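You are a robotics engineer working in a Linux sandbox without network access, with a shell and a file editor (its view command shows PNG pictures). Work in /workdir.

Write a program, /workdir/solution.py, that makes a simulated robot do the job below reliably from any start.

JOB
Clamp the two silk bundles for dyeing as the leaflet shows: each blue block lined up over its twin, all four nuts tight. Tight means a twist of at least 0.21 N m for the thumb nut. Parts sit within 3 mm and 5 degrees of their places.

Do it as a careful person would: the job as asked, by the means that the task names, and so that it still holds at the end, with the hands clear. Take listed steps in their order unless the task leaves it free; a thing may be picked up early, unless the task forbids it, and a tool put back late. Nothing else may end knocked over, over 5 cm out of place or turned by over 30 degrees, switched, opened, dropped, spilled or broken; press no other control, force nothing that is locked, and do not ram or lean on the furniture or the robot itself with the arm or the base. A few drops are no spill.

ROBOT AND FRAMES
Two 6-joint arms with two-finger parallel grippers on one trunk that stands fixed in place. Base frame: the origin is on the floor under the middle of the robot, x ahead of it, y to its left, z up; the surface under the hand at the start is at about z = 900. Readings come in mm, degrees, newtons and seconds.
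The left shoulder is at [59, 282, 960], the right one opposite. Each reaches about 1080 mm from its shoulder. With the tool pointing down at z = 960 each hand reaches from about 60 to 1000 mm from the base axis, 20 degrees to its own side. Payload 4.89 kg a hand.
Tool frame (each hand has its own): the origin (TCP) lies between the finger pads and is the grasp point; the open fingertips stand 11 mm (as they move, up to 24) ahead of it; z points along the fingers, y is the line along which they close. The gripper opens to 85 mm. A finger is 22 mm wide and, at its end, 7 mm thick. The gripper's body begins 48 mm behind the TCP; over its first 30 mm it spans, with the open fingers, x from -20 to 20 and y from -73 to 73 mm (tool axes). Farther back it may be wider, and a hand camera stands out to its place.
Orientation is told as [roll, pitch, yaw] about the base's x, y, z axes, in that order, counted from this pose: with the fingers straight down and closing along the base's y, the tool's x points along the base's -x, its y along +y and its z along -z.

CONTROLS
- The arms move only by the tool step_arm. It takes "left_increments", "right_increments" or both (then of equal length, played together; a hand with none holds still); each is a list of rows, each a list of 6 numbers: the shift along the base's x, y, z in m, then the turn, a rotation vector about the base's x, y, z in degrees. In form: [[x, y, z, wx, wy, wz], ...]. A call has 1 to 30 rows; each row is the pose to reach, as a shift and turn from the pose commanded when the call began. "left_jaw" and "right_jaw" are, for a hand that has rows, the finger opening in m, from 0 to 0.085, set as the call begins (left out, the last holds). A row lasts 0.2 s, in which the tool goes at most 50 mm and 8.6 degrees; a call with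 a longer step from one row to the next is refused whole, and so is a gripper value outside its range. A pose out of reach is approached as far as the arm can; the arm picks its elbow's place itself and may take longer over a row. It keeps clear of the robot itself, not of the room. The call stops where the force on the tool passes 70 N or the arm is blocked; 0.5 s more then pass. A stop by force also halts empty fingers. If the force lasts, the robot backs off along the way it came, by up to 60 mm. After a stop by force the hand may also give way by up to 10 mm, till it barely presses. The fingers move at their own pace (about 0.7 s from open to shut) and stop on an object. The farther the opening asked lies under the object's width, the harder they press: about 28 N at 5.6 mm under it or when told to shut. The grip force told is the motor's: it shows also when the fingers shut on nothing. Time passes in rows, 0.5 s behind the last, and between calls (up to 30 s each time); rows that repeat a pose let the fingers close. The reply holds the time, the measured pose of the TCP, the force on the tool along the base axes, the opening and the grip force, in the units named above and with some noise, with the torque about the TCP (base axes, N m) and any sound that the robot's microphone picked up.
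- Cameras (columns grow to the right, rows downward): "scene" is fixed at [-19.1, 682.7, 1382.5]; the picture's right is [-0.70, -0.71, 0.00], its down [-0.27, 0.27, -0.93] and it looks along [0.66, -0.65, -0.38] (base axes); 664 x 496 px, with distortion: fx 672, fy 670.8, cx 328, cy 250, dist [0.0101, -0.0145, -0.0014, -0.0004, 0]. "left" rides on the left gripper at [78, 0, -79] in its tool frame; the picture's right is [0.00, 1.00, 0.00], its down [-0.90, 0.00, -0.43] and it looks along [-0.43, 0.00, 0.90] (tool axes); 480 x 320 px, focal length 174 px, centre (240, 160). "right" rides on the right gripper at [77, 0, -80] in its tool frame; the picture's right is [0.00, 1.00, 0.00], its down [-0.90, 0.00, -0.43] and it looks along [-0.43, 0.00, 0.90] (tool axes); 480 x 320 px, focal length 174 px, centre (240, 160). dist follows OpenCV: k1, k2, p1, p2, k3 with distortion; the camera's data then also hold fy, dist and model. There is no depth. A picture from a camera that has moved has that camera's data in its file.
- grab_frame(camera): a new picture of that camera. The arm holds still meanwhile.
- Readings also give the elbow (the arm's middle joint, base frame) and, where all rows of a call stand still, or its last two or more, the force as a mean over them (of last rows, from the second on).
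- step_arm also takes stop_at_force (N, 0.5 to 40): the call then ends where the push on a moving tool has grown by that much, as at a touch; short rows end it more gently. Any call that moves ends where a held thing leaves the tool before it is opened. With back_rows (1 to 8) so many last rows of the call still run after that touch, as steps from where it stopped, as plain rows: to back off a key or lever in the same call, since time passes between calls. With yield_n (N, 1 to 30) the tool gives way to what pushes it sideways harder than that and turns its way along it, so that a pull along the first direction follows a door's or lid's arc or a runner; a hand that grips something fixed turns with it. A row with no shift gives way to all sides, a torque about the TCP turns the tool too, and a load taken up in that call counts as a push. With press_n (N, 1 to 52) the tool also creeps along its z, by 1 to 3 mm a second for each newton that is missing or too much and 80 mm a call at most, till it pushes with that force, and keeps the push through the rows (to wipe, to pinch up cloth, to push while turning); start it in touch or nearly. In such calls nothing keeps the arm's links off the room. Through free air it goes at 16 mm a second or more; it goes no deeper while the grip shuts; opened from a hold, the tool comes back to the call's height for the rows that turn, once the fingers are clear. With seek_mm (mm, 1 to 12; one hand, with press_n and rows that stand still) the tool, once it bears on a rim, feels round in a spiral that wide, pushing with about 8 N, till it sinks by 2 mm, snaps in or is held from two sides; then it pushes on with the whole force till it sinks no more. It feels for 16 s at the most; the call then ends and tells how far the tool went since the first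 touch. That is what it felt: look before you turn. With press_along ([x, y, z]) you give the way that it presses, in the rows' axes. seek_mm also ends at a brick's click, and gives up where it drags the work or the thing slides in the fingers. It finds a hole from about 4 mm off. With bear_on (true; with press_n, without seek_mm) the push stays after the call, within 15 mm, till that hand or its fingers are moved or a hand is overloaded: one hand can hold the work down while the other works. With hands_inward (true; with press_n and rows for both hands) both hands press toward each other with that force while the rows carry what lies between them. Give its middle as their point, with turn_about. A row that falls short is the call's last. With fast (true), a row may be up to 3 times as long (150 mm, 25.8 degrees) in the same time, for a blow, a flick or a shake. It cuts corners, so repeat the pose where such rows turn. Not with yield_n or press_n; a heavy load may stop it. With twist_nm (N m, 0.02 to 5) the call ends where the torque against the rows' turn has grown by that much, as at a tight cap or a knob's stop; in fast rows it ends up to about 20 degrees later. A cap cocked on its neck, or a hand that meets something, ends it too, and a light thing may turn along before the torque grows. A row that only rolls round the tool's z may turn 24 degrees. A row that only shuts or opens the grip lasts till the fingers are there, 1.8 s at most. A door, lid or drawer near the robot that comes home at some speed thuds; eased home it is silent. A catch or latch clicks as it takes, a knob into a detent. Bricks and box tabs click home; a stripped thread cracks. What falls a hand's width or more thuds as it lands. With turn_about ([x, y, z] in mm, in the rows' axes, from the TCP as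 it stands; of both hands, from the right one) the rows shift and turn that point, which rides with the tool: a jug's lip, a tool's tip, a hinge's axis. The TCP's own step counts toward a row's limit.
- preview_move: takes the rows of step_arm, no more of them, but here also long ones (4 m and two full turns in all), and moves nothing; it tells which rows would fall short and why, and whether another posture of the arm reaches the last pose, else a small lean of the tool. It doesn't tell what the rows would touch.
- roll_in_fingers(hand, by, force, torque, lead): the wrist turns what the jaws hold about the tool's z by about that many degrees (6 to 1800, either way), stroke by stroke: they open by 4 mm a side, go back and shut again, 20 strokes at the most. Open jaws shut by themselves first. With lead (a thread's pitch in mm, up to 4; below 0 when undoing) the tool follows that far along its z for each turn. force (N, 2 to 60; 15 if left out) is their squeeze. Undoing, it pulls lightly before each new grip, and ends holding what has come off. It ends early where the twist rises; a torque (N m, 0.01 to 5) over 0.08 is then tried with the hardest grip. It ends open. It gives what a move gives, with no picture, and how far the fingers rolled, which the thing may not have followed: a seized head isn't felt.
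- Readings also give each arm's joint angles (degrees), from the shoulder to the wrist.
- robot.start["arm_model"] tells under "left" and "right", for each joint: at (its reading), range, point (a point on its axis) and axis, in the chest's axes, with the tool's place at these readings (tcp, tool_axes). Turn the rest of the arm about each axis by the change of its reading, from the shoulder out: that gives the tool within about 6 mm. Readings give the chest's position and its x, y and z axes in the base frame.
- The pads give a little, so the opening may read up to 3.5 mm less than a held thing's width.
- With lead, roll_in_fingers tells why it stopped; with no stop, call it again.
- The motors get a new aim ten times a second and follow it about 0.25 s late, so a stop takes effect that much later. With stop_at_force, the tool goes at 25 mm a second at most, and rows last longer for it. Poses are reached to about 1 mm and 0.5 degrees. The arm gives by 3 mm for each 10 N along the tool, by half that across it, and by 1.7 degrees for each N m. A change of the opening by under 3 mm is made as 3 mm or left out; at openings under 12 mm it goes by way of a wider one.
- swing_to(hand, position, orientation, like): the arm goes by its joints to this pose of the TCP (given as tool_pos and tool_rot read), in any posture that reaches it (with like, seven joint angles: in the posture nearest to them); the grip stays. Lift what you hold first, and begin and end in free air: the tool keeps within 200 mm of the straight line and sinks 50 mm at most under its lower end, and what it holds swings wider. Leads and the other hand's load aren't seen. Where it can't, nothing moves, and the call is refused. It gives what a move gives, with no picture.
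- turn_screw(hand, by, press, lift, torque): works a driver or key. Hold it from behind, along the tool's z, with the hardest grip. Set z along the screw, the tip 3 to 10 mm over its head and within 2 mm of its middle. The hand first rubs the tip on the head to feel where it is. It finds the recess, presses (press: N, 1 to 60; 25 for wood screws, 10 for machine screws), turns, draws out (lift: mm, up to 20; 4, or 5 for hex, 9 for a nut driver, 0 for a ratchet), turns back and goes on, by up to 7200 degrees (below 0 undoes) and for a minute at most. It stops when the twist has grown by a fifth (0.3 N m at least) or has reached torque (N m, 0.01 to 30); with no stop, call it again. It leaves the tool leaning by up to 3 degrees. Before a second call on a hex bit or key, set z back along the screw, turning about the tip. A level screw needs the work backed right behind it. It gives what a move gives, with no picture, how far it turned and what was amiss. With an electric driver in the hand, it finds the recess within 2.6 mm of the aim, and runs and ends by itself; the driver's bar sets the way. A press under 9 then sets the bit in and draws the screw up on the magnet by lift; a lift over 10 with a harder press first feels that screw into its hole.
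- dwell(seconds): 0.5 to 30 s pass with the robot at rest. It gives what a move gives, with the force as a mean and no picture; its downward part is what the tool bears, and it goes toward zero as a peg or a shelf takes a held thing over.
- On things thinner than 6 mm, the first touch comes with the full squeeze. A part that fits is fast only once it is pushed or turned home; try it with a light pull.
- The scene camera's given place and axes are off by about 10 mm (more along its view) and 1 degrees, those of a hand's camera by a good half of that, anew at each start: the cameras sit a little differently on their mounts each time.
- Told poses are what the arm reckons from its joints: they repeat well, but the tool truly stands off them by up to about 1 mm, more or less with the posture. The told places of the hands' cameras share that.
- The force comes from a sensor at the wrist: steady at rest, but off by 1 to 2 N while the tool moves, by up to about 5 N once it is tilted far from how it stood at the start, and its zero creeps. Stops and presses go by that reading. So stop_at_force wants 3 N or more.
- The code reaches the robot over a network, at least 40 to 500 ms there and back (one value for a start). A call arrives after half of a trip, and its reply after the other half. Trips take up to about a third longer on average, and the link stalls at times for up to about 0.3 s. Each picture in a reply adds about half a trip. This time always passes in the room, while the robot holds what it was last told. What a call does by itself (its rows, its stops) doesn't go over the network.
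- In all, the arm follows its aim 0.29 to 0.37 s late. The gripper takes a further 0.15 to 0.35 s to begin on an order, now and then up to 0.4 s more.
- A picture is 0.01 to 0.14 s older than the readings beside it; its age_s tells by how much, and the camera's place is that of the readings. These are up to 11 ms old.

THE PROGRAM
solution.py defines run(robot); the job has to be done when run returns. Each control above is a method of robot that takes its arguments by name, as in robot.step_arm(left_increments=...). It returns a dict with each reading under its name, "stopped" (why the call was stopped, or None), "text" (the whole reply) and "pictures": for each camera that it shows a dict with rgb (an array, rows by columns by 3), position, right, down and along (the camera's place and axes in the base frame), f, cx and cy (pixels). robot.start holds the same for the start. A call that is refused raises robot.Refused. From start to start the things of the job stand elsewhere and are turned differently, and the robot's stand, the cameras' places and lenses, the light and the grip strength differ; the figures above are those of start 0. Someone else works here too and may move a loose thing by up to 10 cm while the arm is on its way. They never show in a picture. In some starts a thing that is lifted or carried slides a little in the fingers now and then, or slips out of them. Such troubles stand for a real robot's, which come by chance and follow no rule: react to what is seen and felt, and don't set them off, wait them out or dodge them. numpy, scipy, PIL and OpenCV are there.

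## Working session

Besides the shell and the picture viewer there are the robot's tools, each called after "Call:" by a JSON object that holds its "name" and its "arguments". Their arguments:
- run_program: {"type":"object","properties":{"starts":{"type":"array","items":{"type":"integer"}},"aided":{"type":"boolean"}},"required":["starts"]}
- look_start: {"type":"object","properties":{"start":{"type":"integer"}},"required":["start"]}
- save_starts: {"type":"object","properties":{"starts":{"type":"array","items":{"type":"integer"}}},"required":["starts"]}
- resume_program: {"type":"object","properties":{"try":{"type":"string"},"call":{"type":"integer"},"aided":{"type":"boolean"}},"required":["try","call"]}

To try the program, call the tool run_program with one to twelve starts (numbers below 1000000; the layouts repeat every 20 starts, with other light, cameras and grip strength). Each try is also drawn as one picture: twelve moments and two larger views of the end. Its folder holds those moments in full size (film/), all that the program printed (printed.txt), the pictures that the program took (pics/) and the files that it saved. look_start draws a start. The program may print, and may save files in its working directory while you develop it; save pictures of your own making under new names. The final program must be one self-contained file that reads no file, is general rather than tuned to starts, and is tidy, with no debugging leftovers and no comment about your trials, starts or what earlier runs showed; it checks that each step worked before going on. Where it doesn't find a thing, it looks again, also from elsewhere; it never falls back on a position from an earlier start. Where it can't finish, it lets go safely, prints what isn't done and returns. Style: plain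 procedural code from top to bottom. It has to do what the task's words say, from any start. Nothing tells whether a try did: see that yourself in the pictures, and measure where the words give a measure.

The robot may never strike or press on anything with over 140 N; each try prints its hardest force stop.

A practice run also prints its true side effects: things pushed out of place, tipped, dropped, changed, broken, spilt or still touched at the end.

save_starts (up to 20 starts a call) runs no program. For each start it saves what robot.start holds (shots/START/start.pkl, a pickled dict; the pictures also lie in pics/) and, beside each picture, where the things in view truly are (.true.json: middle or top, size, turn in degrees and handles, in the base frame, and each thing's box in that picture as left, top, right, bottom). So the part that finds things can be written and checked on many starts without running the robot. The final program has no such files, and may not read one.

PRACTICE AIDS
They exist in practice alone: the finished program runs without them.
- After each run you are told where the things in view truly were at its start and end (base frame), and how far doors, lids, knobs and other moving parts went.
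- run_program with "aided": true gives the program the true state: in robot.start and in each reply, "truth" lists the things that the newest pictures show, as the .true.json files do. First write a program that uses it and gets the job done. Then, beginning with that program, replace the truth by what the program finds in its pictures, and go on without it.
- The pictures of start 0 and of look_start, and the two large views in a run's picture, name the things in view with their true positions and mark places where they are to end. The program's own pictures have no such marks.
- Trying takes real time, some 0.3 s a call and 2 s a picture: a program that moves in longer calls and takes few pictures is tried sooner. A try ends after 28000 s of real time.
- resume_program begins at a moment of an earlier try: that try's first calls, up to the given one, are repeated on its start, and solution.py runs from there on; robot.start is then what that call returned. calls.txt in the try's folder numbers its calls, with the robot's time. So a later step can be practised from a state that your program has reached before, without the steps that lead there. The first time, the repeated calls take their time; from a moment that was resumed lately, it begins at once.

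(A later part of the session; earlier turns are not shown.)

```bash
cd /workdir && cat src/70_parts.py src/80_nuts.py hooks.py
```

```text
# ---------------------------------------------------------------- picking and placing

def turn_spread(kind, degrees):
    return degrees if KINDS[kind]["period"] else 0


def refit_part(hand, part):
    """Look at a part where it should lie and note its pose. True if it is there."""
    view = look(hand)
    pose, fit = fit_part([view], part["kind"], part["pose"], (8, 6, 4, 2.5, 2, 1.5))
    if fit < 0.55 or apart(pose, part["pose"]) > 8:
        return False
    part["pose"] = pose
    return True


def rise(hand):
    """Go up from the work to carrying height."""
    move(hand, shifted(state["pose"][hand], [0, 0, 35]), step=14)
    return travel(hand, above(hand, state["pose"][hand], CARRY))


def fit_in_hand(view, kind, in_hand):
    """Fit a held part, which may have slid along the pads or swung between them."""
    along = np.abs(in_hand[1, :3]) < 0.5
    spread = np.r_[np.where(along, 6, 0.7), np.where(along, [1, 1, turn_spread(kind, 2)], 6)]
    pose, support, sight = fit_shape([view], prisms(kind), tool_of(view) @ in_hand, spread, (9, 7, 5, 3.5, 2.5, 2, 1.5))
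    return inverse(tool_of(view)) @ pose, support * min(1.0, sight / 0.4)


def pick(plan):
    """Take a part up. False if it isn't where it was, or the grip fails."""
    hand, part, kind = plan["hand"], plan["part"], plan["part"]["kind"]
    width, opening = grip_width(kind, plan["style"][1]), open_width(kind, plan["style"][1])
    take_turn(hand)
    travel(hand, above(hand, part["pose"] @ plan["grip"], max(CARRY, part["pose"][2, 3] + 100)), opening)
    if not refit_part(hand, part):
        return False
    travel(hand, shifted(part["pose"] @ plan["grip"], [0, 0, 30]))
    if not refit_part(hand, part):
        rise(hand)
        return False
    tool = part["pose"] @ plan["grip"]
    move(hand, shifted(tool, [0, 0, KINDS[kind]["size"][2] + 6]))
    blocked = lower(hand, tool, 5) and measured(hand)[2, 3] > tool[2, 3] + 3
    if blocked or abs(set_jaw(hand, width - 6) - width + 0.5) > 3.5:
        set_jaw(hand, opening)
        rise(hand)
        return False
    view = look(hand)
    lying = make_pose(carry(inverse(tool_of(view)), part["pose"][:3, 3]) * [1, 0, 1], plan["grip"][:3, :3].T)
    part.update(pose=None, in_hand=lying, first=lying, first_seen=fit_in_hand(view, kind, lying)[0])
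    part["seen"] = part["first_seen"]
    state["held"][hand] = part
    return True


def check_load(hand, view):
    """Follow how the held part has slid since it was taken. False if it is gone."""
    part = state["held"][hand]
    if not still_held(hand):
        return False
    seen, fit = fit_in_hand(view, part["kind"], part["seen"])
    if fit < 0.5:
        tries = [fit_in_hand(view, part["kind"], shifted(part["seen"], [dx, 0, 0])) for dx in (-7, 7, -14, 14)]
        seen, fit = max(tries + [(seen, fit)], key=lambda entry: entry[1])
    if fit > 0.3:
        change = seen @ inverse(part["first_seen"])
        slide = seen[:3, 3] - part["first_seen"][:3, 3]
        swing = Rotation.from_matrix(change[:3, :3]).as_rotvec(degrees=True)[1]
        part["seen"] = seen
        part["in_hand"] = make_pose(part["first"][:3, 3] + slide * [1, 0, 1] * (np.linalg.norm(slide) > 0.9),
                                    rot("y", swing * (abs(swing) > 3)) @ part["first"][:3, :3])
    return True


def release(hand, pose):
    """Open the fingers and go up; the part is taken to lie at pose."""
    part = state["held"][hand]
    set_jaw(hand, min(85.0, state["jaw"][hand] + 20))
    for key in ("in_hand", "first", "first_seen", "seen"):
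        del part[key]
    part["pose"], state["held"][hand] = pose, None
    rise(hand)


def load_level(hand):
    """The height of the held part's underside."""
    return (measured(hand) @ state["held"][hand]["in_hand"])[2, 3]


def put_on_studs(hand, goal):
    """Let a bar or nut down over its studs, feeling for them if it lands on their tips. True if it went down."""
    part = state["held"][hand]
    for _ in range(3):
        lower(hand, shifted(make_pose(np.r_[state["pose"][hand][:2, 3], (goal @ inverse(part["in_hand"]))[2, 3]],
                                      state["pose"][hand][:3, :3]), [0, 0, -3]))
        if load_level(hand) < goal[2, 3] + 2.2:
            return True
        play(hand, np.zeros((3, 6)), press_n=8, seek_mm=4)
        if load_level(hand) < goal[2, 3] + 2.2:
            return True
        if load_level(hand) > TABLE + STUD_TOP - 2.5:
            break
    return False


def place(plan):
    """Carry the held part to its seat or spot and put it down. False if it gets lost on the way."""
    hand, part, seat = plan["hand"], plan["part"], plan["seat"]
    threading = seat is not None and part["kind"] in ON_STUDS

    def goal():
        return plan["target"] if seat is None else state["base"] @ seat

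    def tool():
        return goal() @ inverse(part["in_hand"])

    if not rise(hand):
        return False
    for _ in range(4):
        if not travel(hand, above(hand, tool(), CARRY)):
            return False
        view = look(hand)
        if not check_load(hand, view):
            return False
        if seat is not None and not fit_base(past_load(view)):
            find_base_again(hand)
            if not travel(hand, above(hand, tool(), CARRY)):
                return False
        gap = TABLE + STUD_TOP + 7 - goal()[2, 3] if threading else 20
        if not travel(hand, shifted(tool(), [0, 0, gap])):
            return False
        view = look(hand)
        if not check_load(hand, view):
            return False
        if seat is not None:
            fit_base(past_load(view))
        move(hand, shifted(tool(), [0, 0, gap - 2]))
        if threading:
            down = put_on_studs(hand, goal())
        else:
            lower(hand, shifted(tool(), [0, 0, -4]))
            down = load_level(hand) < goal()[2, 3] + 5
        if not still_held(hand):
            return False
        if down:
            release(hand, goal())
            return True
        if not rise(hand):
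            return False
        if seat is None:
            break
    raise RuntimeError(f"the {part['kind']} doesn't go down on its place")


def slide_clear(part):
    """Draw a part that no grip reaches into the open with shut fingertips."""
    slide = plan_slide(part)
    if slide is None:
        return False
    hand, tool, shift = slide
    take_turn(hand)
    travel(hand, above(hand, tool, CARRY), 0)
    travel(hand, shifted(tool, [0, 0, 12]))
    lower(hand, shifted(tool, [0, 0, -4]))
    rows = [np.r_[shift * share, 0, 0, 0] for share in np.r_[np.zeros(3), np.linspace(0, 1, 14)]]
    play(hand, rows, press_n=6, press_along=[0, 0, -1])
    rise(hand)
    return True


def sits_right(hand, part, seat):
    """Look at a part that has been put on its seat, and note where it is. True if it is well placed."""
    view = look(hand)
    fit_base(view)
    part["pose"], fit = fit_part([view], part["kind"], state["base"] @ seat)
    off = inverse(state["base"] @ seat) @ part["pose"]
    limit = 3.0 if part["kind"] in ON_STUDS else 1.8
    return fit > 0.4 and np.linalg.norm(off[:2, 3]) < limit and abs(yaw_of(off)) < 3


def install(kind, seat):
    """Bring a loose part of this kind onto its seat, and see that it is there."""
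    for _ in range(9):
        parts = [part for part in state["parts"] if part["kind"] == kind and "on_base" not in part and part["pose"] is not None]
        if not parts:
            find_parts()
            if all(part["pose"] is None for part in state["parts"] if part["kind"] == kind and "on_base" not in part):
                raise RuntimeError(f"no {kind} is to be found")
            continue
        plan = plan_move(parts, seat)
        if plan is None:
            if not any(slide_clear(part) for part in parts):
                raise RuntimeError(f"the {kind} can't be reached")
            find_parts()
        elif not pick(plan):
            find_parts()
        elif not place(plan):
            release(plan["hand"], None)
            find_parts()
        elif plan["seat"] is not None and sits_right(plan["hand"], plan["part"], plan["seat"]):
            plan["part"]["on_base"] = inverse(state["base"]) @ plan["part"].pop("pose")
            return
    raise RuntimeError(f"the {kind} doesn't come to sit on its place")


# ---------------------------------------------------------------- tightening

def hold_base(hand, end):
    """Bear down on the plate near one of its ends, on the robot's side, and stay there."""
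    find_base_again(hand)
    toward_robot = np.sign(carry(inverse(state["base"]), [0, 0, 0])[1])
    spot = state["base"] @ flat_pose(142 * end, 34 * toward_robot, PLATE_TOP, -90 * toward_robot)
    points = around(obstacles(), spot)
    tools = [spot @ flat_pose(0, 0, 0, turn) @ tips_at(lean, 0) for lean in (-15, -25) for turn in (0, 20, -20)]
    tool = max(tools, key=lambda option: min(room_to_come(hand, option, 0, points), 3))
    travel(hand, above(hand, tool, CARRY + 20), 0)
    travel(hand, shifted(tool, [0, 0, 12]))
    if not lower(hand, shifted(tool, [0, 0, -5])):
        raise RuntimeError("the base is not under the holding hand")
    play(hand, np.zeros((6, 6)), press_n=25, press_along=[0, 0, -1], bear_on=True)


def over_nut(hand, stud, z, roll=None):
    """The upright tool pose on a stud's axis, with the wrist at this roll or as it is."""
    position = carry(state["base"], [stud, 0, 0]) * [1, 1, 0] + [0, 0, z]
    if roll is None:
        return tool_pose(position, yaw_of(state["pose"][hand]))
    return tool_pose(position, arm_links(hand, tool_pose(position), 10)[1] - roll)


def spin(hand, degrees, jaw, sink=0.0, **options):
    """Set the fingers, then roll the wrist clockwise as seen from above. True if it wasn't stopped."""
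    count = int(abs(degrees) / 23) + 1
    rows = [[0, 0, -sink * step / count, 0, 0, -degrees * step / count] for step in range(1, count + 1)]
    return play(hand, [[0] * 6] * (5 if jaw < 30 else 3) + rows, jaw, **options)


def wrist_roll(hand):
    return arm_links(hand, state["pose"][hand], 10)[1]


def go_to_nut(hand, stud, z):
    """Step from nut to nut just over their tops."""
    clear = TABLE + STUD_TOP + 45
    if apart(state["pose"][hand], over_nut(hand, stud, z)) > 3:
        move(hand, at_level(state["pose"][hand], max(clear, state["pose"][hand][2, 3])))
        move(hand, over_nut(hand, stud, clear))
    move(hand, over_nut(hand, stud, z))


def gap_under(hand, stud):
    """Touch a nut's top with shut fingers; gives how far it still stands over the bar."""
    seated = TABLE + BAR_TOP + KINDS["nut"]["size"][2] + fingertip(0)
    go_to_nut(hand, stud, seated + 14)
    set_jaw(hand, 0)
    if not lower(hand, over_nut(hand, stud, seated - 5)):
        raise RuntimeError("a nut is not on its stud")
    gap = measured(hand)[2, 3] - seated
    move(hand, over_nut(hand, stud, seated + 14))
    return gap


def grip_level(gap):
    """The tool's height for turning a nut that stands so far over the bar."""
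    return TABLE + BAR_TOP + gap + 4.5 + fingertip(30)


def run_down(hand, stud, gap, depth):
    """Turn a nut down by depth mm. True if it met resistance before that."""
    set_jaw(hand, 43)
    degrees = 360 * depth / THREAD_PITCH
    strokes = int(degrees / 322) + 1
    stroke = degrees / strokes
    for _ in range(strokes):
        go_to_nut(hand, stud, grip_level(gap))
        spin(hand, -stroke / 2 - wrist_roll(hand), 43)
        sink = stroke / 360 * THREAD_PITCH
        free = spin(hand, stroke, 20, sink, twist_nm=0.12)
        set_jaw(hand, 43)
        if not free:
            return True
        gap -= sink
    return False


def tighten(hand, stud, torque):
    """Turn a seated nut on to the torque. True if it reached that at once."""
    go_to_nut(hand, stud, grip_level(0))
    spin(hand, -40 - wrist_roll(hand), 43)
    state["reply"] = state["robot"].roll_in_fingers(hand=hand, by=120, lead=THREAD_PITCH, torque=torque, force=30)
    state["pose"][hand] = measured(hand)
    reached, rolled = "torque" in (state["reply"]["stopped"] or ""), state["reply"]["fingers rolled"]
    set_jaw(hand, 43)
    return reached and abs(rolled) < 25


def clamp(end):
    """Run both nuts at one end of the base down evenly, and tighten them in turn."""
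    studs = [stud for stud in STUDS if stud * end > 0]
    hand = "left" if carry(state["base"], [end * STATION, 0, 0])[1] > state["base"][1, 3] else "right"
    take_turn(OTHER[hand])
    hold_base(OTHER[hand], -end)
    travel(hand, over_nut(hand, studs[0], CARRY + 20, 0), 43)
    fit_base(look(hand))
    for _ in range(4):
        gaps = [gap_under(hand, stud) for stud in studs]
        if max(gaps) < 2.0 and np.ptp(gaps) < 0.6:
            break
        level = min(1.3, *gaps)
        for stud, gap in reversed(list(zip(studs, gaps))):
            if gap > level + 0.2:
                run_down(hand, stud, gap, gap - level)
    else:
        raise RuntimeError("a nut doesn't run down its stud")
    for turn in range(10):
        if run_down(hand, studs[(turn + 1) % 2], max(0.0, min(gaps) - 0.3 * turn), 0.6 if turn else 0.3):
            break
    firm = 0
    for turn in range(turn, turn + 14):
        firm = firm + 1 if tighten(hand, studs[turn % 2], TIGHT) else 0
        if firm == 2:
            break
    for working in (hand, OTHER[hand]):
        rise(working)
    if firm < 2:
        raise RuntimeError("a nut doesn't come tight")


def let_go():
    """Put down what a hand still holds, and take both hands away."""
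    for hand in HANDS:
        part = state["held"][hand]
        try:
            if part is not None:
                spots = free_spots(part["kind"], obstacles(), state["pose"][hand][:2, 3])
                target = next(spot for spot in spots + [None]
                              if spot is None or in_reach(hand, spot @ inverse(part["in_hand"])))
                if target is not None:
                    place(dict(hand=hand, part=part, seat=None, target=target))
            if state["held"][hand] is None and state["jaw"][hand] > 0:
                set_jaw(hand, min(85.0, state["jaw"][hand] + 20))
            rise(hand)
        except (RuntimeError, state["robot"].Refused) as trouble:
            print(f"The {hand} hand can't get clear: {trouble}.")


def run(robot):
    to_do = [f"{kind} at {x:+.0f} mm" for kind, x, _, _ in STEPS] + ["tightening at the round block", "tightening at the square block"]
    try:
        survey(robot)
        for kind, x, z, turn in STEPS:
            install(kind, flat_pose(x, 0, z, turn))
            to_do.pop(0)
        for end in (-1, 1):
            clamp(end)
            to_do.pop(0)
        for hand in HANDS:
            park(hand)
        print("Both bundles are clamped and all four nuts are tight.")
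    except (RuntimeError, robot.Refused) as trouble:
        let_go()
        print(f"Stopped: {trouble}. Not done: {', '.join(to_do)}.")


# ======== development hooks
import pickle, time
np.set_printoptions(precision=2, suppress=True, linewidth=200)
DEV = dict(n=0, t0=time.time(), verbose=True)
def ps(p): return 'None' if p is None else '(%.1f %.1f %.1f) y%.1f t%.1f' % (*p[:3, 3], yaw_of(p), tilt_of(p))
LOG = open('log.txt', 'w')
def log(*a): print('[%4.0f %4.0f]' % (state['reply']['time'], time.time() - DEV['t0']), *a, file=LOG, flush=True)
def look(hand):
    r = state["robot"].grab_frame(camera=hand)
    picture = r["pictures"][hand]
    DEV['truth'] = r.get('truth')
    view = make_view(hand, picture, reading(hand, "width"))
    keep = {k: v for k, v in state.items() if k not in ('robot', 'reply', 'surfaces', 'views')}
    pic = dict(picture); pic['rgb'] = cv2.imencode('.png', picture['rgb'])[1]
    pickle.dump((hand, pic, reading(hand, "width"), r.get('truth'), keep), open('v%03d.pkl' % DEV['n'], 'wb'))
    view['n'] = DEV['n']
    log('look', DEV['n'], hand, ps(measured(hand)), 'w', reading(hand, 'width'))
    DEV['n'] += 1
    return view
def short(x):
    if isinstance(x, np.ndarray): return ps(x) if x.shape == (4, 4) else str(x) if x.size < 8 else '..'
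    if isinstance(x, dict):
        if 'image' in x: return 'v%s' % x.get('n')
        if 'style' in x: return 'plan(%s %s cost %.0f tgt %s %s)' % (x['part']['kind'], x['style'], x['cost'], ps(x['target']), 'relay' if x['seat'] is None else '')
        if 'kind' in x: return '%s@%s' % (x['kind'], ps(x.get('pose')))
        return '{}'
    if isinstance(x, (list, tuple)): return '[' + ' '.join(short(e) for e in x[:4]) + ']'
    if isinstance(x, (float, np.floating)): return '%.2f' % x
    return str(x)
def true_of(kind, near):
    T = [t for t in DEV.get('truth') or [] if kind in t['name'].split() and 'city' not in t['name']]
    if not T or near is None: return ''
    t = min(T, key=lambda t: np.linalg.norm(np.array(t['centre'][:2]) - near[:2, 3]))
    return 'TRUE %s y%d t%d' % ([int(c) for c in t['centre']], t['yaw'], t['tilt'])
def traced(name, extra=None):
    f = globals()[name]
    def g(*a, **k):
        try: r = f(*a, **k)
        except Exception as e:
            log(name, 'RAISED', repr(e)); raise
        log(name, *[short(e) for e in a], '->', short(r), extra(*a) if extra else '')
        return r
    globals()[name] = g
def _mount(hand):
    M = state['mount'][hand]; return '%s %s %s' % (ps(state['base']), M[:3, 3], Rotation.from_matrix(M[:3, :3]).as_rotvec(degrees=True))
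def _load(hand, view):
    p = state['held'][hand]
    return 'in_hand %s seen-first %s %s | %s' % (p['in_hand'][:3, 3], p['seen'][:3, 3] - p['first_seen'][:3, 3], ps(tool_of(view) @ p['in_hand']), true_of(p['kind'], tool_of(view)))
traced('calibrate', _mount); traced('spot_leaflet'); traced('plan_move'); traced('plan_slide'); traced('pick'); traced('place')
traced('map_parts', lambda v: ' '.join('%s(%.0f %.0f %.0f)' % (p['kind'][:2], *p['pose'][:3, 3]) for p in state['parts'] if p.get('pose') is not None))
traced('refit_part', lambda h, p: true_of(p['kind'], p['pose'])); traced('check_load', _load); traced('fit_in_hand')
traced('fit_base', lambda v: ps(state['base']) + ' ' + true_of('base', state['base'])); traced('find_base_again')
traced('put_on_studs'); traced('load_level'); traced('sits_right', lambda h, p, s: ps(inverse(state['base'] @ s) @ p['pose']) + ' ' + true_of(p['kind'], p['pose']))
traced('gap_under'); traced('run_down'); traced('tighten', lambda *a: ''); traced('hold_base'); traced('install'); traced('clamp')
_play = play
def play(hand, rows, jaw=None, **o):
    r = _play(hand, rows, jaw, **o)
    if o or not r:
        x = state['reply']
        notes = [l for l in x['text'].split('\n') if not l.startswith(('time', 'left_', 'right_', 'chest', 'left joints', 'right joints'))]
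        log('   play', hand, len(rows), o, ps(measured(hand)), 'F', reading(hand, 'wrist_force'), 'T', reading(hand, 'torque'), 'w', reading(hand, 'width'), notes)
    return r
_run = run
def run(robot):
    roll = robot.roll_in_fingers
    class R:
        def __getattr__(self, n): return getattr(robot, n)
        def roll_in_fingers(self, **k):
            x = roll(**k); h = k['hand']
            log('   roll', k, x[h + '_tool_pos'], x[h + '_tool_rot'], 'T', x[h + '_torque'], [(q, x[q]) for q in x if not q.startswith(('left', 'right', 'chest', 'text', 'pict', 'time', 'truth'))])
            return x
    _run(R()); log('END')
```

```bash
cd /workdir && ls runs | tail -8; grep -n "hold_base" runs/015_start118/log.txt | head; awk '/hold_base/{f=1} f' runs/015_start118/log.txt | cut -c1-420
```

```text
014_start113
014_start114
014_start117
014_start119
015_start100
015_start107
015_start108
015_start118
284:[ 418  513] hold_base right 1 -> None 
[ 418  513] hold_base right 1 -> None 
[ 422  520] look 81 left (652.4 203.4 1045.2) y-7.9 t0.4 w 43.9
[ 422  520] fit_base v81 -> True (646.9 68.6 900.0) y-92.1 t0.0 TRUE [647, 69, 936] y-92 t0
[ 427  528]    play left 9 {'stop_at_force': 4.0} (651.6 202.7 1006.9) y-7.9 t0.3 F [0.4, -0.3, 0.1] T [0.04, 0.07, 0.0] w 0.0 ["stopped in row 6 (left hand): the force on the tool changed by as much as was asked; the commanded pose now lies on the row's line, as far along as the tool got"]
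[ 428  530] gap_under left -135.00 -> 5.00 
[ 435  541]    play left 9 {'stop_at_force': 4.0} (648.7 103.9 1006.9) y-7.9 t0.4 F [0.4, -0.4, 0.3] T [0.06, 0.04, 0.01] w 0.0 ["stopped in row 7 (left hand): the force on the tool changed by as much as was asked; the commanded pose now lies on the row's line, as far along as the tool got"]
[ 437  545] gap_under left -35.00 -> 5.00 
[ 448  565]    play left 17 {'twist_nm': 0.12} (648.3 104.0 993.7) y-149.6 t0.4 F [0.2, 3.4, -0.3] T [-0.03, -0.05, 0.03] w 29.9 []
[ 459  587]    play left 17 {'twist_nm': 0.12} (647.6 103.6 992.4) y-149.9 t0.2 F [-3.1, -0.8, -0.3] T [0.02, -0.03, 0.01] w 29.9 []
[ 473  611]    play left 17 {'twist_nm': 0.12} (647.5 103.5 993.2) y-150.0 t0.2 F [-1.6, 2.4, 1.4] T [-0.08, 0.02, 0.04] w 29.5 []
[ 485  633]    play left 17 {'twist_nm': 0.12} (647.6 103.6 991.8) y-149.8 t0.1 F [-1.8, 2.2, -0.1] T [0.07, -0.02, 0.01] w 29.2 []
[ 496  655]    play left 17 {'twist_nm': 0.12} (647.9 103.7 991.4) y-149.6 t0.2 F [-0.3, 1.7, 2.1] T [0.22, 0.28, 0.05] w 28.1 []
[ 498  658] run_down left -35.00 5.00 3.70 -> False 
[ 512  683]    play left 17 {'twist_nm': 0.12} (651.8 203.7 994.1) y-140.8 t0.4 F [-0.3, 1.1, 0.0] T [0.15, 0.06, 0.06] w 27.7 []
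[ 523  707]    play left 17 {'twist_nm': 0.12} (651.5 203.7 993.6) y-140.9 t0.4 F [-1.2, 1.8, 0.0] T [0.01, -0.04, 0.03] w 28.1 []
[ 535  733]    play left 17 {'twist_nm': 0.12} (652.0 203.9 992.5) y-140.8 t0.4 F [1.4, 3.6, 0.1] T [-0.04, 0.02, 0.06] w 28.1 []
[ 547  758]    play left 17 {'twist_nm': 0.12} (651.8 203.8 992.1) y-141.1 t0.2 F [-2.1, 2.3, 0.3] T [0.05, -0.02, 0.06] w 28.1 []
[ 558  780]    play left 17 {'twist_nm': 0.12} (651.3 203.6 991.6) y-140.9 t0.2 F [-0.3, 2.7, 1.8] T [-0.02, 0.14, 0.05] w 28.1 []
[ 560  783] run_down left -135.00 5.00 3.70 -> False 
[ 565  792]    play left 9 {'stop_at_force': 4.0} (650.8 203.1 1003.2) y-141.0 t0.3 F [0.8, -0.3, 0.7] T [0.05, 0.09, -0.01] w 0.0 ["stopped in row 8 (left hand): the force on the tool changed by as much as was asked; the commanded pose now lies on the row's line, as far along as the tool got"]
[ 566  794] gap_under left -135.00 -> 1.30 
[ 573  808]    play left 9 {'stop_at_force': 4.0} (649.0 103.4 1003.4) y-141.0 t0.2 F [0.5, -0.5, 0.3] T [0.08, 0.06, 0.02] w 0.0 ["stopped in row 8 (left hand): the force on the tool changed by as much as was asked; the commanded pose now lies on the row's line, as far along as the tool got"]
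[ 574  810] gap_under left -35.00 -> 1.50 
[ 584  828]    play left 10 {'twist_nm': 0.12} (648.0 102.7 990.8) y-70.5 t0.0 F [-0.1, -3.1, 2.1] T [0.0, 0.08, 0.03] w 28.8 []
[ 586  832] run_down left -35.00 1.30 0.30 -> False 
[ 599  859]    play left 15 {'twist_nm': 0.12} (651.3 203.4 990.5) y-115.7 t0.1 F [-3.2, -0.8, 1.1] T [0.03, 0.02, 0.04] w 29.5 []
[ 602  863] run_down left -135.00 1.00 0.60 -> False 
[ 614  889]    play left 15 {'twist_nm': 0.12} (647.2 102.9 990.4) y-124.7 t0.2 F [-2.4, -0.6, 2.1] T [-0.01, 0.15, 0.05] w 29.2 []
[ 616  892] run_down left -35.00 0.70 0.60 -> False 
[ 629  919]    play left 15 {'twist_nm': 0.12} (651.4 203.8 989.7) y-116.0 t0.2 F [-3.1, -0.5, 1.9] T [-0.04, 0.01, 0.03] w 28.1 []
[ 631  923] run_down left -135.00 0.40 0.60 -> False 
[ 644  952]    play left 15 {'twist_nm': 0.12} (647.2 103.2 989.2) y-124.8 t0.2 F [-2.8, -1.0, 1.5] T [0.09, 0.07, 0.05] w 29.9 []
[ 646  955] run_down left -35.00 0.10 0.60 -> False 
[ 659  981]    play left 15 {'twist_nm': 0.12} (651.2 203.4 989.4) y-115.5 t0.2 F [-3.0, -1.0, 1.1] T [0.07, 0.1, 0.05] w 28.8 []
[ 661  985] run_down left -135.00 0.00 0.60 -> False 
[ 674 1012]    play left 15 {'twist_nm': 0.12} (647.4 103.6 989.3) y-124.6 t0.1 F [-2.7, -0.4, 2.0] T [-0.01, 0.05, 0.04] w 29.9 []
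[ 676 1015] run_down left -35.00 0.00 0.60 -> False 
[ 689 1038]    play left 15 {'twist_nm': 0.12} (651.1 203.1 989.4) y-83.9 t0.2 F [1.5, -0.7, 0.1] T [0.09, 0.07, 0.03] w 28.1 ['stopped in row 15 (left hand): the torque grew by the amount asked; the commanded pose is now the measured one']
[ 691 1040] run_down left -135.00 0.00 0.60 -> True 
[ 697 1074]    roll {'hand': 'left', 'by': 120, 'lead': 1.0, 'torque': 0.35, 'force': 30} [647.4, 103.0, 989.9] [0.2, -0.3, -96.4] T [0.03, 0.08, 0.0] [('stopped', None), ('fingers rolled', 120.0), ('strokes', 2)]
[ 708 1076] tighten left -35.00 0.35 -> False 
[ 714 1121]    roll {'hand': 'left', 'by': 120, 'lead': 1.0, 'torque': 0.35, 'force': 30} [650.2, 203.8, 991.2] [-0.3, -0.4, 7.5] T [0.1, 0.11, 0.02] [('stopped', 'the twist at the wrist rose to the torque asked for'), ('fingers rolled', 20.0), ('strokes', 2)]
[ 730 1123] tighten left -135.00 0.35 -> True 
[ 736 1173]    roll {'hand': 'left', 'by': 120, 'lead': 1.0, 'torque': 0.35, 'force': 30} [648.9, 103.8, 989.7] [-0.1, 0.1, -10.4] T [0.07, 0.05, 0.02] [('stopped', 'the twist at the wrist rose to the torque asked for'), ('fingers rolled', 56.0), ('strokes', 2)]
[ 754 1175] tighten left -35.00 0.35 -> False 
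[ 760 1224]    roll {'hand': 'left', 'by': 120, 'lead': 1.0, 'torque': 0.35, 'force': 30} [650.4, 204.0, 990.8] [0.1, 0.1, -92.7] T [0.12, 0.05, 0.02] [('stopped', None), ('fingers rolled', 120.0), ('strokes', 3)]
[ 780 1227] tighten left -135.00 0.35 -> False 
[ 786 1275]    roll {'hand': 'left', 'by': 120, 'lead': 1.0, 'torque': 0.35, 'force': 30} [648.0, 103.7, 990.5] [0.0, -0.4, -14.5] T [0.07, 0.06, 0.0] [('stopped', 'the twist at the wrist rose to the torque asked for'), ('fingers rolled', 55.0), ('strokes', 2)]
[ 804 1277] tighten left -35.00 0.35 -> False 
[ 810 1320]    roll {'hand': 'left', 'by': 120, 'lead': 1.0, 'torque': 0.35, 'force': 30} [650.7, 204.0, 989.9] [-0.2, -0.3, 5.8] T [0.15, 0.05, 0.02] [('stopped', 'the twist at the wrist rose to the torque asked for'), ('fingers rolled', 20.0), ('strokes', 2)]
[ 826 1322] tighten left -135.00 0.35 -> True 
[ 831 1370]    roll {'hand': 'left', 'by': 120, 'lead': 1.0, 'torque': 0.35, 'force': 30} [647.7, 104.0, 990.3] [-0.2, -0.1, -16.6] T [0.03, 0.1, 0.0] [('stopped', 'the twist at the wrist rose to the torque asked for'), ('fingers rolled', 72.0), ('strokes', 2)]
[ 850 1372] tighten left -35.00 0.35 -> False 
[ 855 1419]    roll {'hand': 'left', 'by': 120, 'lead': 1.0, 'torque': 0.35, 'force': 30} [650.8, 204.1, 991.2] [-0.1, -0.1, 6.1] T [0.09, 0.05, 0.01] [('stopped', 'the twist at the wrist rose to the torque asked for'), ('fingers rolled', 45.0), ('strokes', 2)]
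[ 874 1422] tighten left -135.00 0.35 -> False 
[ 880 1452]    roll {'hand': 'left', 'by': 120, 'lead': 1.0, 'torque': 0.35, 'force': 30} [646.3, 103.0, 989.8] [0.0, -0.1, -96.8] T [0.02, 0.11, 0.01] [('stopped', None), ('fingers rolled', 120.0), ('strokes', 2)]
[ 890 1454] tighten left -35.00 0.35 -> False 
[ 896 1500]    roll {'hand': 'left', 'by': 120, 'lead': 1.0, 'torque': 0.35, 'force': 30} [651.6, 204.0, 990.9] [-0.2, 0.0, 5.9] T [0.04, 0.09, 0.0] [('stopped', 'the twist at the wrist rose to the torque asked for'), ('fingers rolled', 48.0), ('strokes', 2)]
[ 914 1502] tighten left -135.00 0.35 -> False 
[ 919 1530]    roll {'hand': 'left', 'by': 120, 'lead': 1.0, 'torque': 0.35, 'force': 30} [646.9, 103.6, 989.8] [-0.1, -0.1, -96.3] T [0.02, 0.06, -0.01] [('stopped', None), ('fingers rolled', 120.0), ('strokes', 2)]
[ 929 1532] tighten left -35.00 0.35 -> False 
[ 936 1579]    roll {'hand': 'left', 'by': 120, 'lead': 1.0, 'torque': 0.35, 'force': 30} [651.0, 204.2, 991.6] [-0.4, -0.4, 5.4] T [0.03, 0.12, 0.02] [('stopped', 'the twist at the wrist rose to the torque asked for'), ('fingers rolled', 53.0), ('strokes', 2)]
[ 955 1583] tighten left -135.00 0.35 -> False 
[ 960 1628]    roll {'hand': 'left', 'by': 120, 'lead': 1.0, 'torque': 0.35, 'force': 30} [646.9, 104.0, 990.7] [0.0, -0.2, -19.7] T [0.03, 0.1, 0.03] [('stopped', 'the twist at the wrist rose to the torque asked for'), ('fingers rolled', 72.0), ('strokes', 2)]
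[ 979 1629] tighten left -35.00 0.35 -> False 
[ 985 1669]    roll {'hand': 'left', 'by': 120, 'lead': 1.0, 'torque': 0.35, 'force': 30} [651.1, 204.2, 989.6] [0.1, -0.3, 6.5] T [-0.01, 0.09, 0.02] [('stopped', 'the twist at the wrist rose to the torque asked for'), ('fingers rolled', 26.0), ('strokes', 2)]
[1001 1672] tighten left -135.00 0.35 -> False 
[1007 1681] clamp RAISED RuntimeError("a nut doesn't come tight")
[1014 1686] END
```

```bash
cd /workdir && awk '/hold_base/{f=1} f' runs/015_start100/log.txt | grep -v "^.*play.*twist_nm.*\[\]$" | cut -c1-380
```

```text
[ 543  674] hold_base right 1 -> None 
[ 546  681] look 87 left (589.8 215.5 1045.1) y-7.4 t0.4 w 43.5
[ 546  681] fit_base v87 -> True (598.0 79.9 900.0) y-86.1 t0.0 TRUE [599, 81, 936] y-86 t0
[ 552  689]    play left 9 {'stop_at_force': 4.0} (587.7 214.9 1007.0) y-7.4 t0.3 F [-1.2, 0.8, 0.4] T [-0.14, -0.19, -0.02] w 0.0 ["stopped in row 6 (left hand): the force on the tool changed by as much as was asked; the commanded pose now lies on the row's line, as far along as the tool got"]
[ 554  692] gap_under left -135.00 -> 5.10 
[ 562  707]    play left 9 {'stop_at_force': 4.0} (596.5 114.9 1007.0) y-7.4 t0.2 F [-0.5, 0.5, 1.4] T [-0.07, -0.07, 0.0] w 0.0 ["stopped in row 6 (left hand): the force on the tool changed by as much as was asked; the commanded pose now lies on the row's line, as far along as the tool got"]
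[ 564  709] gap_under left -35.00 -> 5.10 
[ 630  846] run_down left -35.00 5.10 3.80 -> False 
[ 699  993] run_down left -135.00 5.10 3.80 -> False 
[ 704 1003]    play left 9 {'stop_at_force': 4.0} (588.1 214.2 1003.4) y-144.5 t0.1 F [-1.2, 1.1, 0.8] T [-0.17, -0.18, -0.02] w 0.0 ["stopped in row 7 (left hand): the force on the tool changed by as much as was asked; the commanded pose now lies on the row's line, as far along as the tool got"]
[ 706 1006] gap_under left -135.00 -> 1.50 
[ 714 1021]    play left 9 {'stop_at_force': 4.0} (596.0 115.0 1003.3) y-144.5 t0.2 F [-1.0, 0.3, 0.4] T [-0.06, -0.15, 0.0] w 0.0 ["stopped in row 8 (left hand): the force on the tool changed by as much as was asked; the commanded pose now lies on the row's line, as far along as the tool got"]
[ 715 1023] gap_under left -35.00 -> 1.40 
[ 727 1043] run_down left -35.00 1.40 0.30 -> False 
[ 742 1073] run_down left -135.00 1.10 0.60 -> False 
[ 758 1108] run_down left -35.00 0.80 0.60 -> False 
[ 775 1142] run_down left -135.00 0.50 0.60 -> False 
[ 791 1174] run_down left -35.00 0.20 0.60 -> False 
[ 806 1208] run_down left -135.00 0.00 0.60 -> False 
[ 822 1239] run_down left -35.00 0.00 0.60 -> False 
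[ 836 1267]    play left 15 {'twist_nm': 0.12} (588.2 215.8 990.0) y-60.9 t0.2 F [0.8, -0.3, 0.1] T [-0.1, -0.08, -0.19] w 27.6 ['stopped in row 15 (left hand): the torque grew by the amount asked; the commanded pose is now the measured one']
[ 838 1271] run_down left -135.00 0.00 0.60 -> True 
[ 845 1319]    roll {'hand': 'left', 'by': 120, 'lead': 1.0, 'torque': 0.35, 'force': 30} [595.8, 116.0, 989.3] [-0.1, -0.2, 23.3] T [-0.07, -0.08, -0.01] [('stopped', 'the twist at the wrist rose to the torque asked for'), ('fingers rolled', 46.0), ('strokes', 2)]
[ 861 1321] tighten left -35.00 0.35 -> False 
[ 867 1368]    roll {'hand': 'left', 'by': 120, 'lead': 1.0, 'torque': 0.35, 'force': 30} [587.3, 215.4, 990.0] [0.0, -0.4, 28.8] T [-0.15, -0.09, -0.01] [('stopped', 'the twist at the wrist rose to the torque asked for'), ('fingers rolled', 0.0), ('strokes', 2)]
[ 884 1372] tighten left -135.00 0.35 -> True 
[ 890 1418]    roll {'hand': 'left', 'by': 120, 'lead': 1.0, 'torque': 0.35, 'force': 30} [594.3, 116.1, 990.3] [-0.2, -0.3, 22.2] T [-0.1, -0.09, -0.02] [('stopped', 'the twist at the wrist rose to the torque asked for'), ('fingers rolled', 0.0), ('strokes', 2)]
[ 906 1422] tighten left -35.00 0.35 -> True 
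[ 913 1431] clamp -1 -> None 
[ 921 1438] look 88 left (588.6 109.7 1119.4) y0.2 t0.1 w 84.8
[ 921 1438] fit_base v88 -> True (596.9 80.4 900.0) y-85.6 t0.0 TRUE [598, 82, 936] y-86 t0
[ 921 1438] find_base_again left -> None 
[ 930 1446]    play left 8 {'stop_at_force': 4.0} (547.7 218.8 940.2) y4.4 t14.9 F [-0.7, -0.2, 1.1] T [0.0, -0.08, -0.02] w 0.0 ["stopped in row 8 (left hand): the force on the tool changed by as much as was asked; the commanded pose now lies on the row's line, as far along as the tool got"]
[ 932 1450]    play left 6 {'press_n': 25, 'press_along': [0, 0, -1], 'bear_on': True} (547.5 218.8 940.1) y4.4 t15.2 F [-5.1, 2.2, 24.8] T [-0.02, 0.11, -0.06] w 0.0 []
[ 932 1450] hold_base left -1 -> None 
[ 936 1461] look 89 right (598.4 45.8 1045.4) y29.5 t0.2 w 43.3
[ 936 1461] fit_base v89 -> True (597.9 81.9 900.0) y-85.7 t0.0 TRUE [598, 82, 936] y-86 t0
[ 942 1471]    play right 9 {'stop_at_force': 4.0} (599.2 46.7 1007.2) y29.6 t0.2 F [-1.0, 0.3, 0.0] T [-0.05, -0.16, -0.01] w 0.0 ["stopped in row 6 (right hand): the force on the tool changed by as much as was asked; the commanded pose now lies on the row's line, as far along as the tool got"]
[ 944 1474] gap_under right 35.00 -> 5.30 
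[ 953 1490]    play right 9 {'stop_at_force': 4.0} (608.8 -51.9 1007.1) y29.7 t0.4 F [-0.5, 0.4, 0.1] T [-0.08, -0.07, -0.03] w 0.0 ["stopped in row 7 (right hand): the force on the tool changed by as much as was asked; the commanded pose now lies on the row's line, as far along as the tool got"]
[ 954 1492] gap_under right 135.00 -> 5.20 
[1018 1618] run_down right 135.00 5.20 3.90 -> False 
[1086 1750] run_down right 35.00 5.30 4.00 -> False 
[1092 1762]    play right 9 {'stop_at_force': 4.0} (600.3 46.9 1003.3) y-114.2 t0.2 F [-0.9, 1.1, 0.3] T [-0.18, -0.11, -0.02] w 0.0 ["stopped in row 8 (right hand): the force on the tool changed by as much as was asked; the commanded pose now lies on the row's line, as far along as the tool got"]
[1093 1765] gap_under right 35.00 -> 1.40 
[1101 1782]    play right 9 {'stop_at_force': 4.0} (609.1 -52.4 1003.3) y-114.2 t0.3 F [-0.8, 0.7, 0.6] T [-0.11, -0.08, -0.02] w 0.0 ["stopped in row 8 (right hand): the force on the tool changed by as much as was asked; the commanded pose now lies on the row's line, as far along as the tool got"]
[1102 1785] gap_under right 135.00 -> 1.40 
[1114 1809] run_down right 135.00 1.40 0.30 -> False 
[1131 1846] run_down right 35.00 1.10 0.60 -> False 
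[1147 1880] run_down right 135.00 0.80 0.60 -> False 
[1163 1915] run_down right 35.00 0.50 0.60 -> False 
[1180 1955] run_down right 135.00 0.20 0.60 -> False 
[1196 1989] run_down right 35.00 0.00 0.60 -> False 
[1212 2023]    play right 15 {'twist_nm': 0.12} (606.9 -53.4 988.9) y-83.5 t0.4 F [0.4, 1.3, 0.0] T [-0.1, -0.03, -0.13] w 29.3 ['stopped in row 15 (right hand): the torque grew by the amount asked; the commanded pose is now the measured one']
[1214 2029] run_down right 135.00 0.00 0.60 -> True 
[1221 2089]    roll {'hand': 'right', 'by': 120, 'lead': 1.0, 'torque': 0.35, 'force': 30} [600.2, 46.4, 989.1] [-0.1, -0.4, -22.8] T [-0.11, -0.08, -0.04] [('stopped', 'the twist at the wrist rose to the torque asked for'), ('fingers rolled', 77.0), ('strokes', 3)]
[1240 2094] tighten right 35.00 0.35 -> False 
[1247 2144]    roll {'hand': 'right', 'by': 120, 'lead': 1.0, 'torque': 0.35, 'force': 30} [607.2, -52.5, 990.9] [0.0, -0.4, 59.3] T [-0.1, -0.09, -0.05] [('stopped', 'the twist at the wrist rose to the torque asked for'), ('fingers rolled', 0.0), ('strokes', 2)]
[1263 2148] tighten right 135.00 0.35 -> True 
[1269 2194]    roll {'hand': 'right', 'by': 120, 'lead': 1.0, 'torque': 0.35, 'force': 30} [599.4, 47.3, 991.0] [-0.2, 0.1, 65.5] T [-0.08, -0.08, -0.03] [('stopped', 'the twist at the wrist rose to the torque asked for'), ('fingers rolled', 1.0), ('strokes', 2)]
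[1283 2197] tighten right 35.00 0.35 -> True 
[1290 2206] clamp 1 -> None 
[1298 2212] END
```

```bash
cd /workdir && ls runs/015_start118 | grep -v "^v[0-9]" ; cat runs/015_start118/printed.txt; tail -30 runs/015_start118/calls.txt | cut -c1-250; cat dev.py mont.py; cat t6.py
```

```text
calls.txt
film
film.png
log.txt
pics
printed.txt
solution.py
Stopped: a nut doesn't come tight. Not done: tightening at the round block, tightening at the square block.
451 919.0 s step_arm
452 928.3 s roll_in_fingers
453 929.4 s step_arm
454 930.6 s step_arm
455 932.1 s step_arm
456 933.2 s step_arm
457 935.8 s step_arm
458 953.0 s roll_in_fingers
459 954.8 s step_arm
460 956.0 s step_arm
461 957.5 s step_arm
462 958.8 s step_arm
463 960.3 s step_arm
464 977.9 s roll_in_fingers
465 979.1 s step_arm
466 980.2 s step_arm
467 981.8 s step_arm
468 982.9 s step_arm
469 984.8 s step_arm
470 999.2 s roll_in_fingers
471 1001.0 s step_arm
472 1002.5 s step_arm
473 1003.7 s step_arm
474 1005.2 s step_arm
475 1007.4 s step_arm
476 1008.9 s step_arm
477 1010.5 s step_arm
478 1011.6 s step_arm
479 1013.1 s step_arm
480 1014.3 s step_arm
import glob,pickle,numpy as np,cv2
src=''.join(open(f).read() for f in sorted(glob.glob('/workdir/src/*.py')))
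exec(compile(src,'sol','exec'))
np.set_printoptions(precision=2,suppress=True,linewidth=170)
def reset():
    state.clear()
    state.update(gain={h:np.float32([.009]*3) for h in HANDS},mount={h:np.eye(4) for h in HANDS},told_mount={},calibrated=set(),pose={},surfaces={})
def oldview(f,hand='left'):
    pic,r,t=pickle.load(open(f,'rb'))
    ro=r[hand+'_tool_rot']; state['pose'][hand]=tool_pose(r[hand+'_tool_pos'],ro[2],ro[1],ro[0])
    v=make_view(hand,pic,r[hand+'_width']); v['tool']=state['pose'][hand]; v['truth']=t
    state['told_mount'].setdefault(hand,inverse(v['tool'])@v['told'])
    return v
def show(v,items=(),scale=3,crop=None,mask=True):
    im=np.clip(v['image'][...,::-1]*115,0,255).astype(np.uint8)
    im=cv2.resize(im,None,fx=scale,fy=scale,interpolation=cv2.INTER_CUBIC)
    m=v['mask']
    if mask:
        cs,_=cv2.findContours(cv2.resize(m.astype(np.uint8),None,fx=scale,fy=scale),cv2.RETR_LIST,cv2.CHAIN_APPROX_NONE)
        cv2.drawContours(im,cs,-1,(255,0,255),1)
    for kind,pose in items:
        for pr in (prisms(kind) if isinstance(kind,str) else kind):
            w,p,n=outline(v,pose,pr)
            for q in p:
                if abs(q).max()<2000: cv2.circle(im,tuple(np.round((q+.5)*scale-.5).astype(int).tolist()),1,(0,0,255),-1)
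            w,p,n,_,_=find_edges(v,pose,pr,2)
            for q in p: cv2.circle(im,tuple(np.round((q+.5)*scale-.5).astype(int).tolist()),1,(0,255,0),-1)
    if crop: im=im[crop[1]*scale:crop[3]*scale,crop[0]*scale:crop[2]*scale]
    return im
def ps(p): return '(%.2f %.2f %.2f) y%.2f t%.2f'%(*p[:3,3],yaw_of(p),tilt_of(p))
def startviews(i):
    s=pickle.load(open(f'/workdir/shots/{i}/start.pkl','rb')); out=[]
    for h in HANDS:
        ro=s[h+'_tool_rot']; state['pose'][h]=tool_pose(s[h+'_tool_pos'],ro[2],ro[1],ro[0]); v=make_view(h,s['pictures'][h],85)
        state['told_mount'][h]=inverse(tool_pose(s[h+'_tool_pos'],ro[2],ro[1],ro[0]))@v['told']; out.append(v)
    return out
def loadview(f,use_state=False):
    hand,pic,w,truth,keep=pickle.load(open(f,'rb'))
    pic['rgb']=cv2.imdecode(pic['rgb'],1)
    if use_state: state.update(keep); state.setdefault('surfaces',{})
    v=make_view(hand,pic,w); v['truth']=truth; v['keep']=keep; v['file']=f
    if 'set_load' in globals(): set_load(v,keep['held'][hand])
    return v
def loadrun(d,n=None):
    fs=sorted(glob.glob(d+'/v*.pkl'))[:n]
    reset(); loadview(fs[-1],True)
    vs=[loadview(f) for f in fs]
    T={}
    for v in vs:
        for t in v['truth'] or []: T[(t['name'],tuple(t['centre']))]=t
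    return vs,list(T.values())
def kind_of(name):
    for k in ('white','yellow','round','square','bar','nut','base','leaflet'):
        if k in name.split() and 'city' not in name: return k
import sys, cv2, numpy as np
def mont(files, cols, out, scale=1.0, crop=None):
    ims=[]
    for f in files:
        im=cv2.imread(f) if isinstance(f,str) else f
        if crop: im=im[crop[1]:crop[3],crop[0]:crop[2]]
        if scale!=1: im=cv2.resize(im,None,fx=scale,fy=scale,interpolation=cv2.INTER_CUBIC if scale>1 else cv2.INTER_AREA)
        ims.append(im)
    h=max(i.shape[0] for i in ims); w=max(i.shape[1] for i in ims)
    rows=(len(ims)+cols-1)//cols
    M=np.zeros((rows*h,cols*w,3),np.uint8)
    for k,i in enumerate(ims):
        M[k//cols*h:k//cols*h+i.shape[0],k%cols*w:k%cols*w+i.shape[1]]=i
    cv2.imwrite(out,M)
from dev import *
from mont import mont
reset(); state.update(pickle.load(open('st0.pkl','rb')))
ims=[]
for k in ('white','round','bar','nut'):
    for st in ('held','over','done'):
        if (k,st)==('nut','done'): st='down'
        v=oldview(f'runs/005_start0/{k}_{st}.pkl'); tool=tool_of(v)
        tt=[t for t in v['truth'] if kind_of(t['name'])==k]; t=min(tt,key=lambda t:np.linalg.norm(np.array(t['centre'])-tool[:3,3]))
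        P=flat_pose(*t['centre'][:2],t['centre'][2]-KINDS[k]['size'][2]/2,t['yaw'])
        Q,s,g=fit_shape([v],prisms(k),P@flat_pose(1.5,-1,1,0),[5,5,3,2,2,3 if KINDS[k]['period'] else 0])
        print(k,st,'tool',ps(tool),'true',ps(P),'fit',ps(Q),'%.2f %.2f'%(s,g),'rel',(inverse(tool)@Q)[:3,3])
        ims.append(show(v,[(k,Q)],2,(90,60,390,280)))
mont(ims,3,'v/a.png')
```

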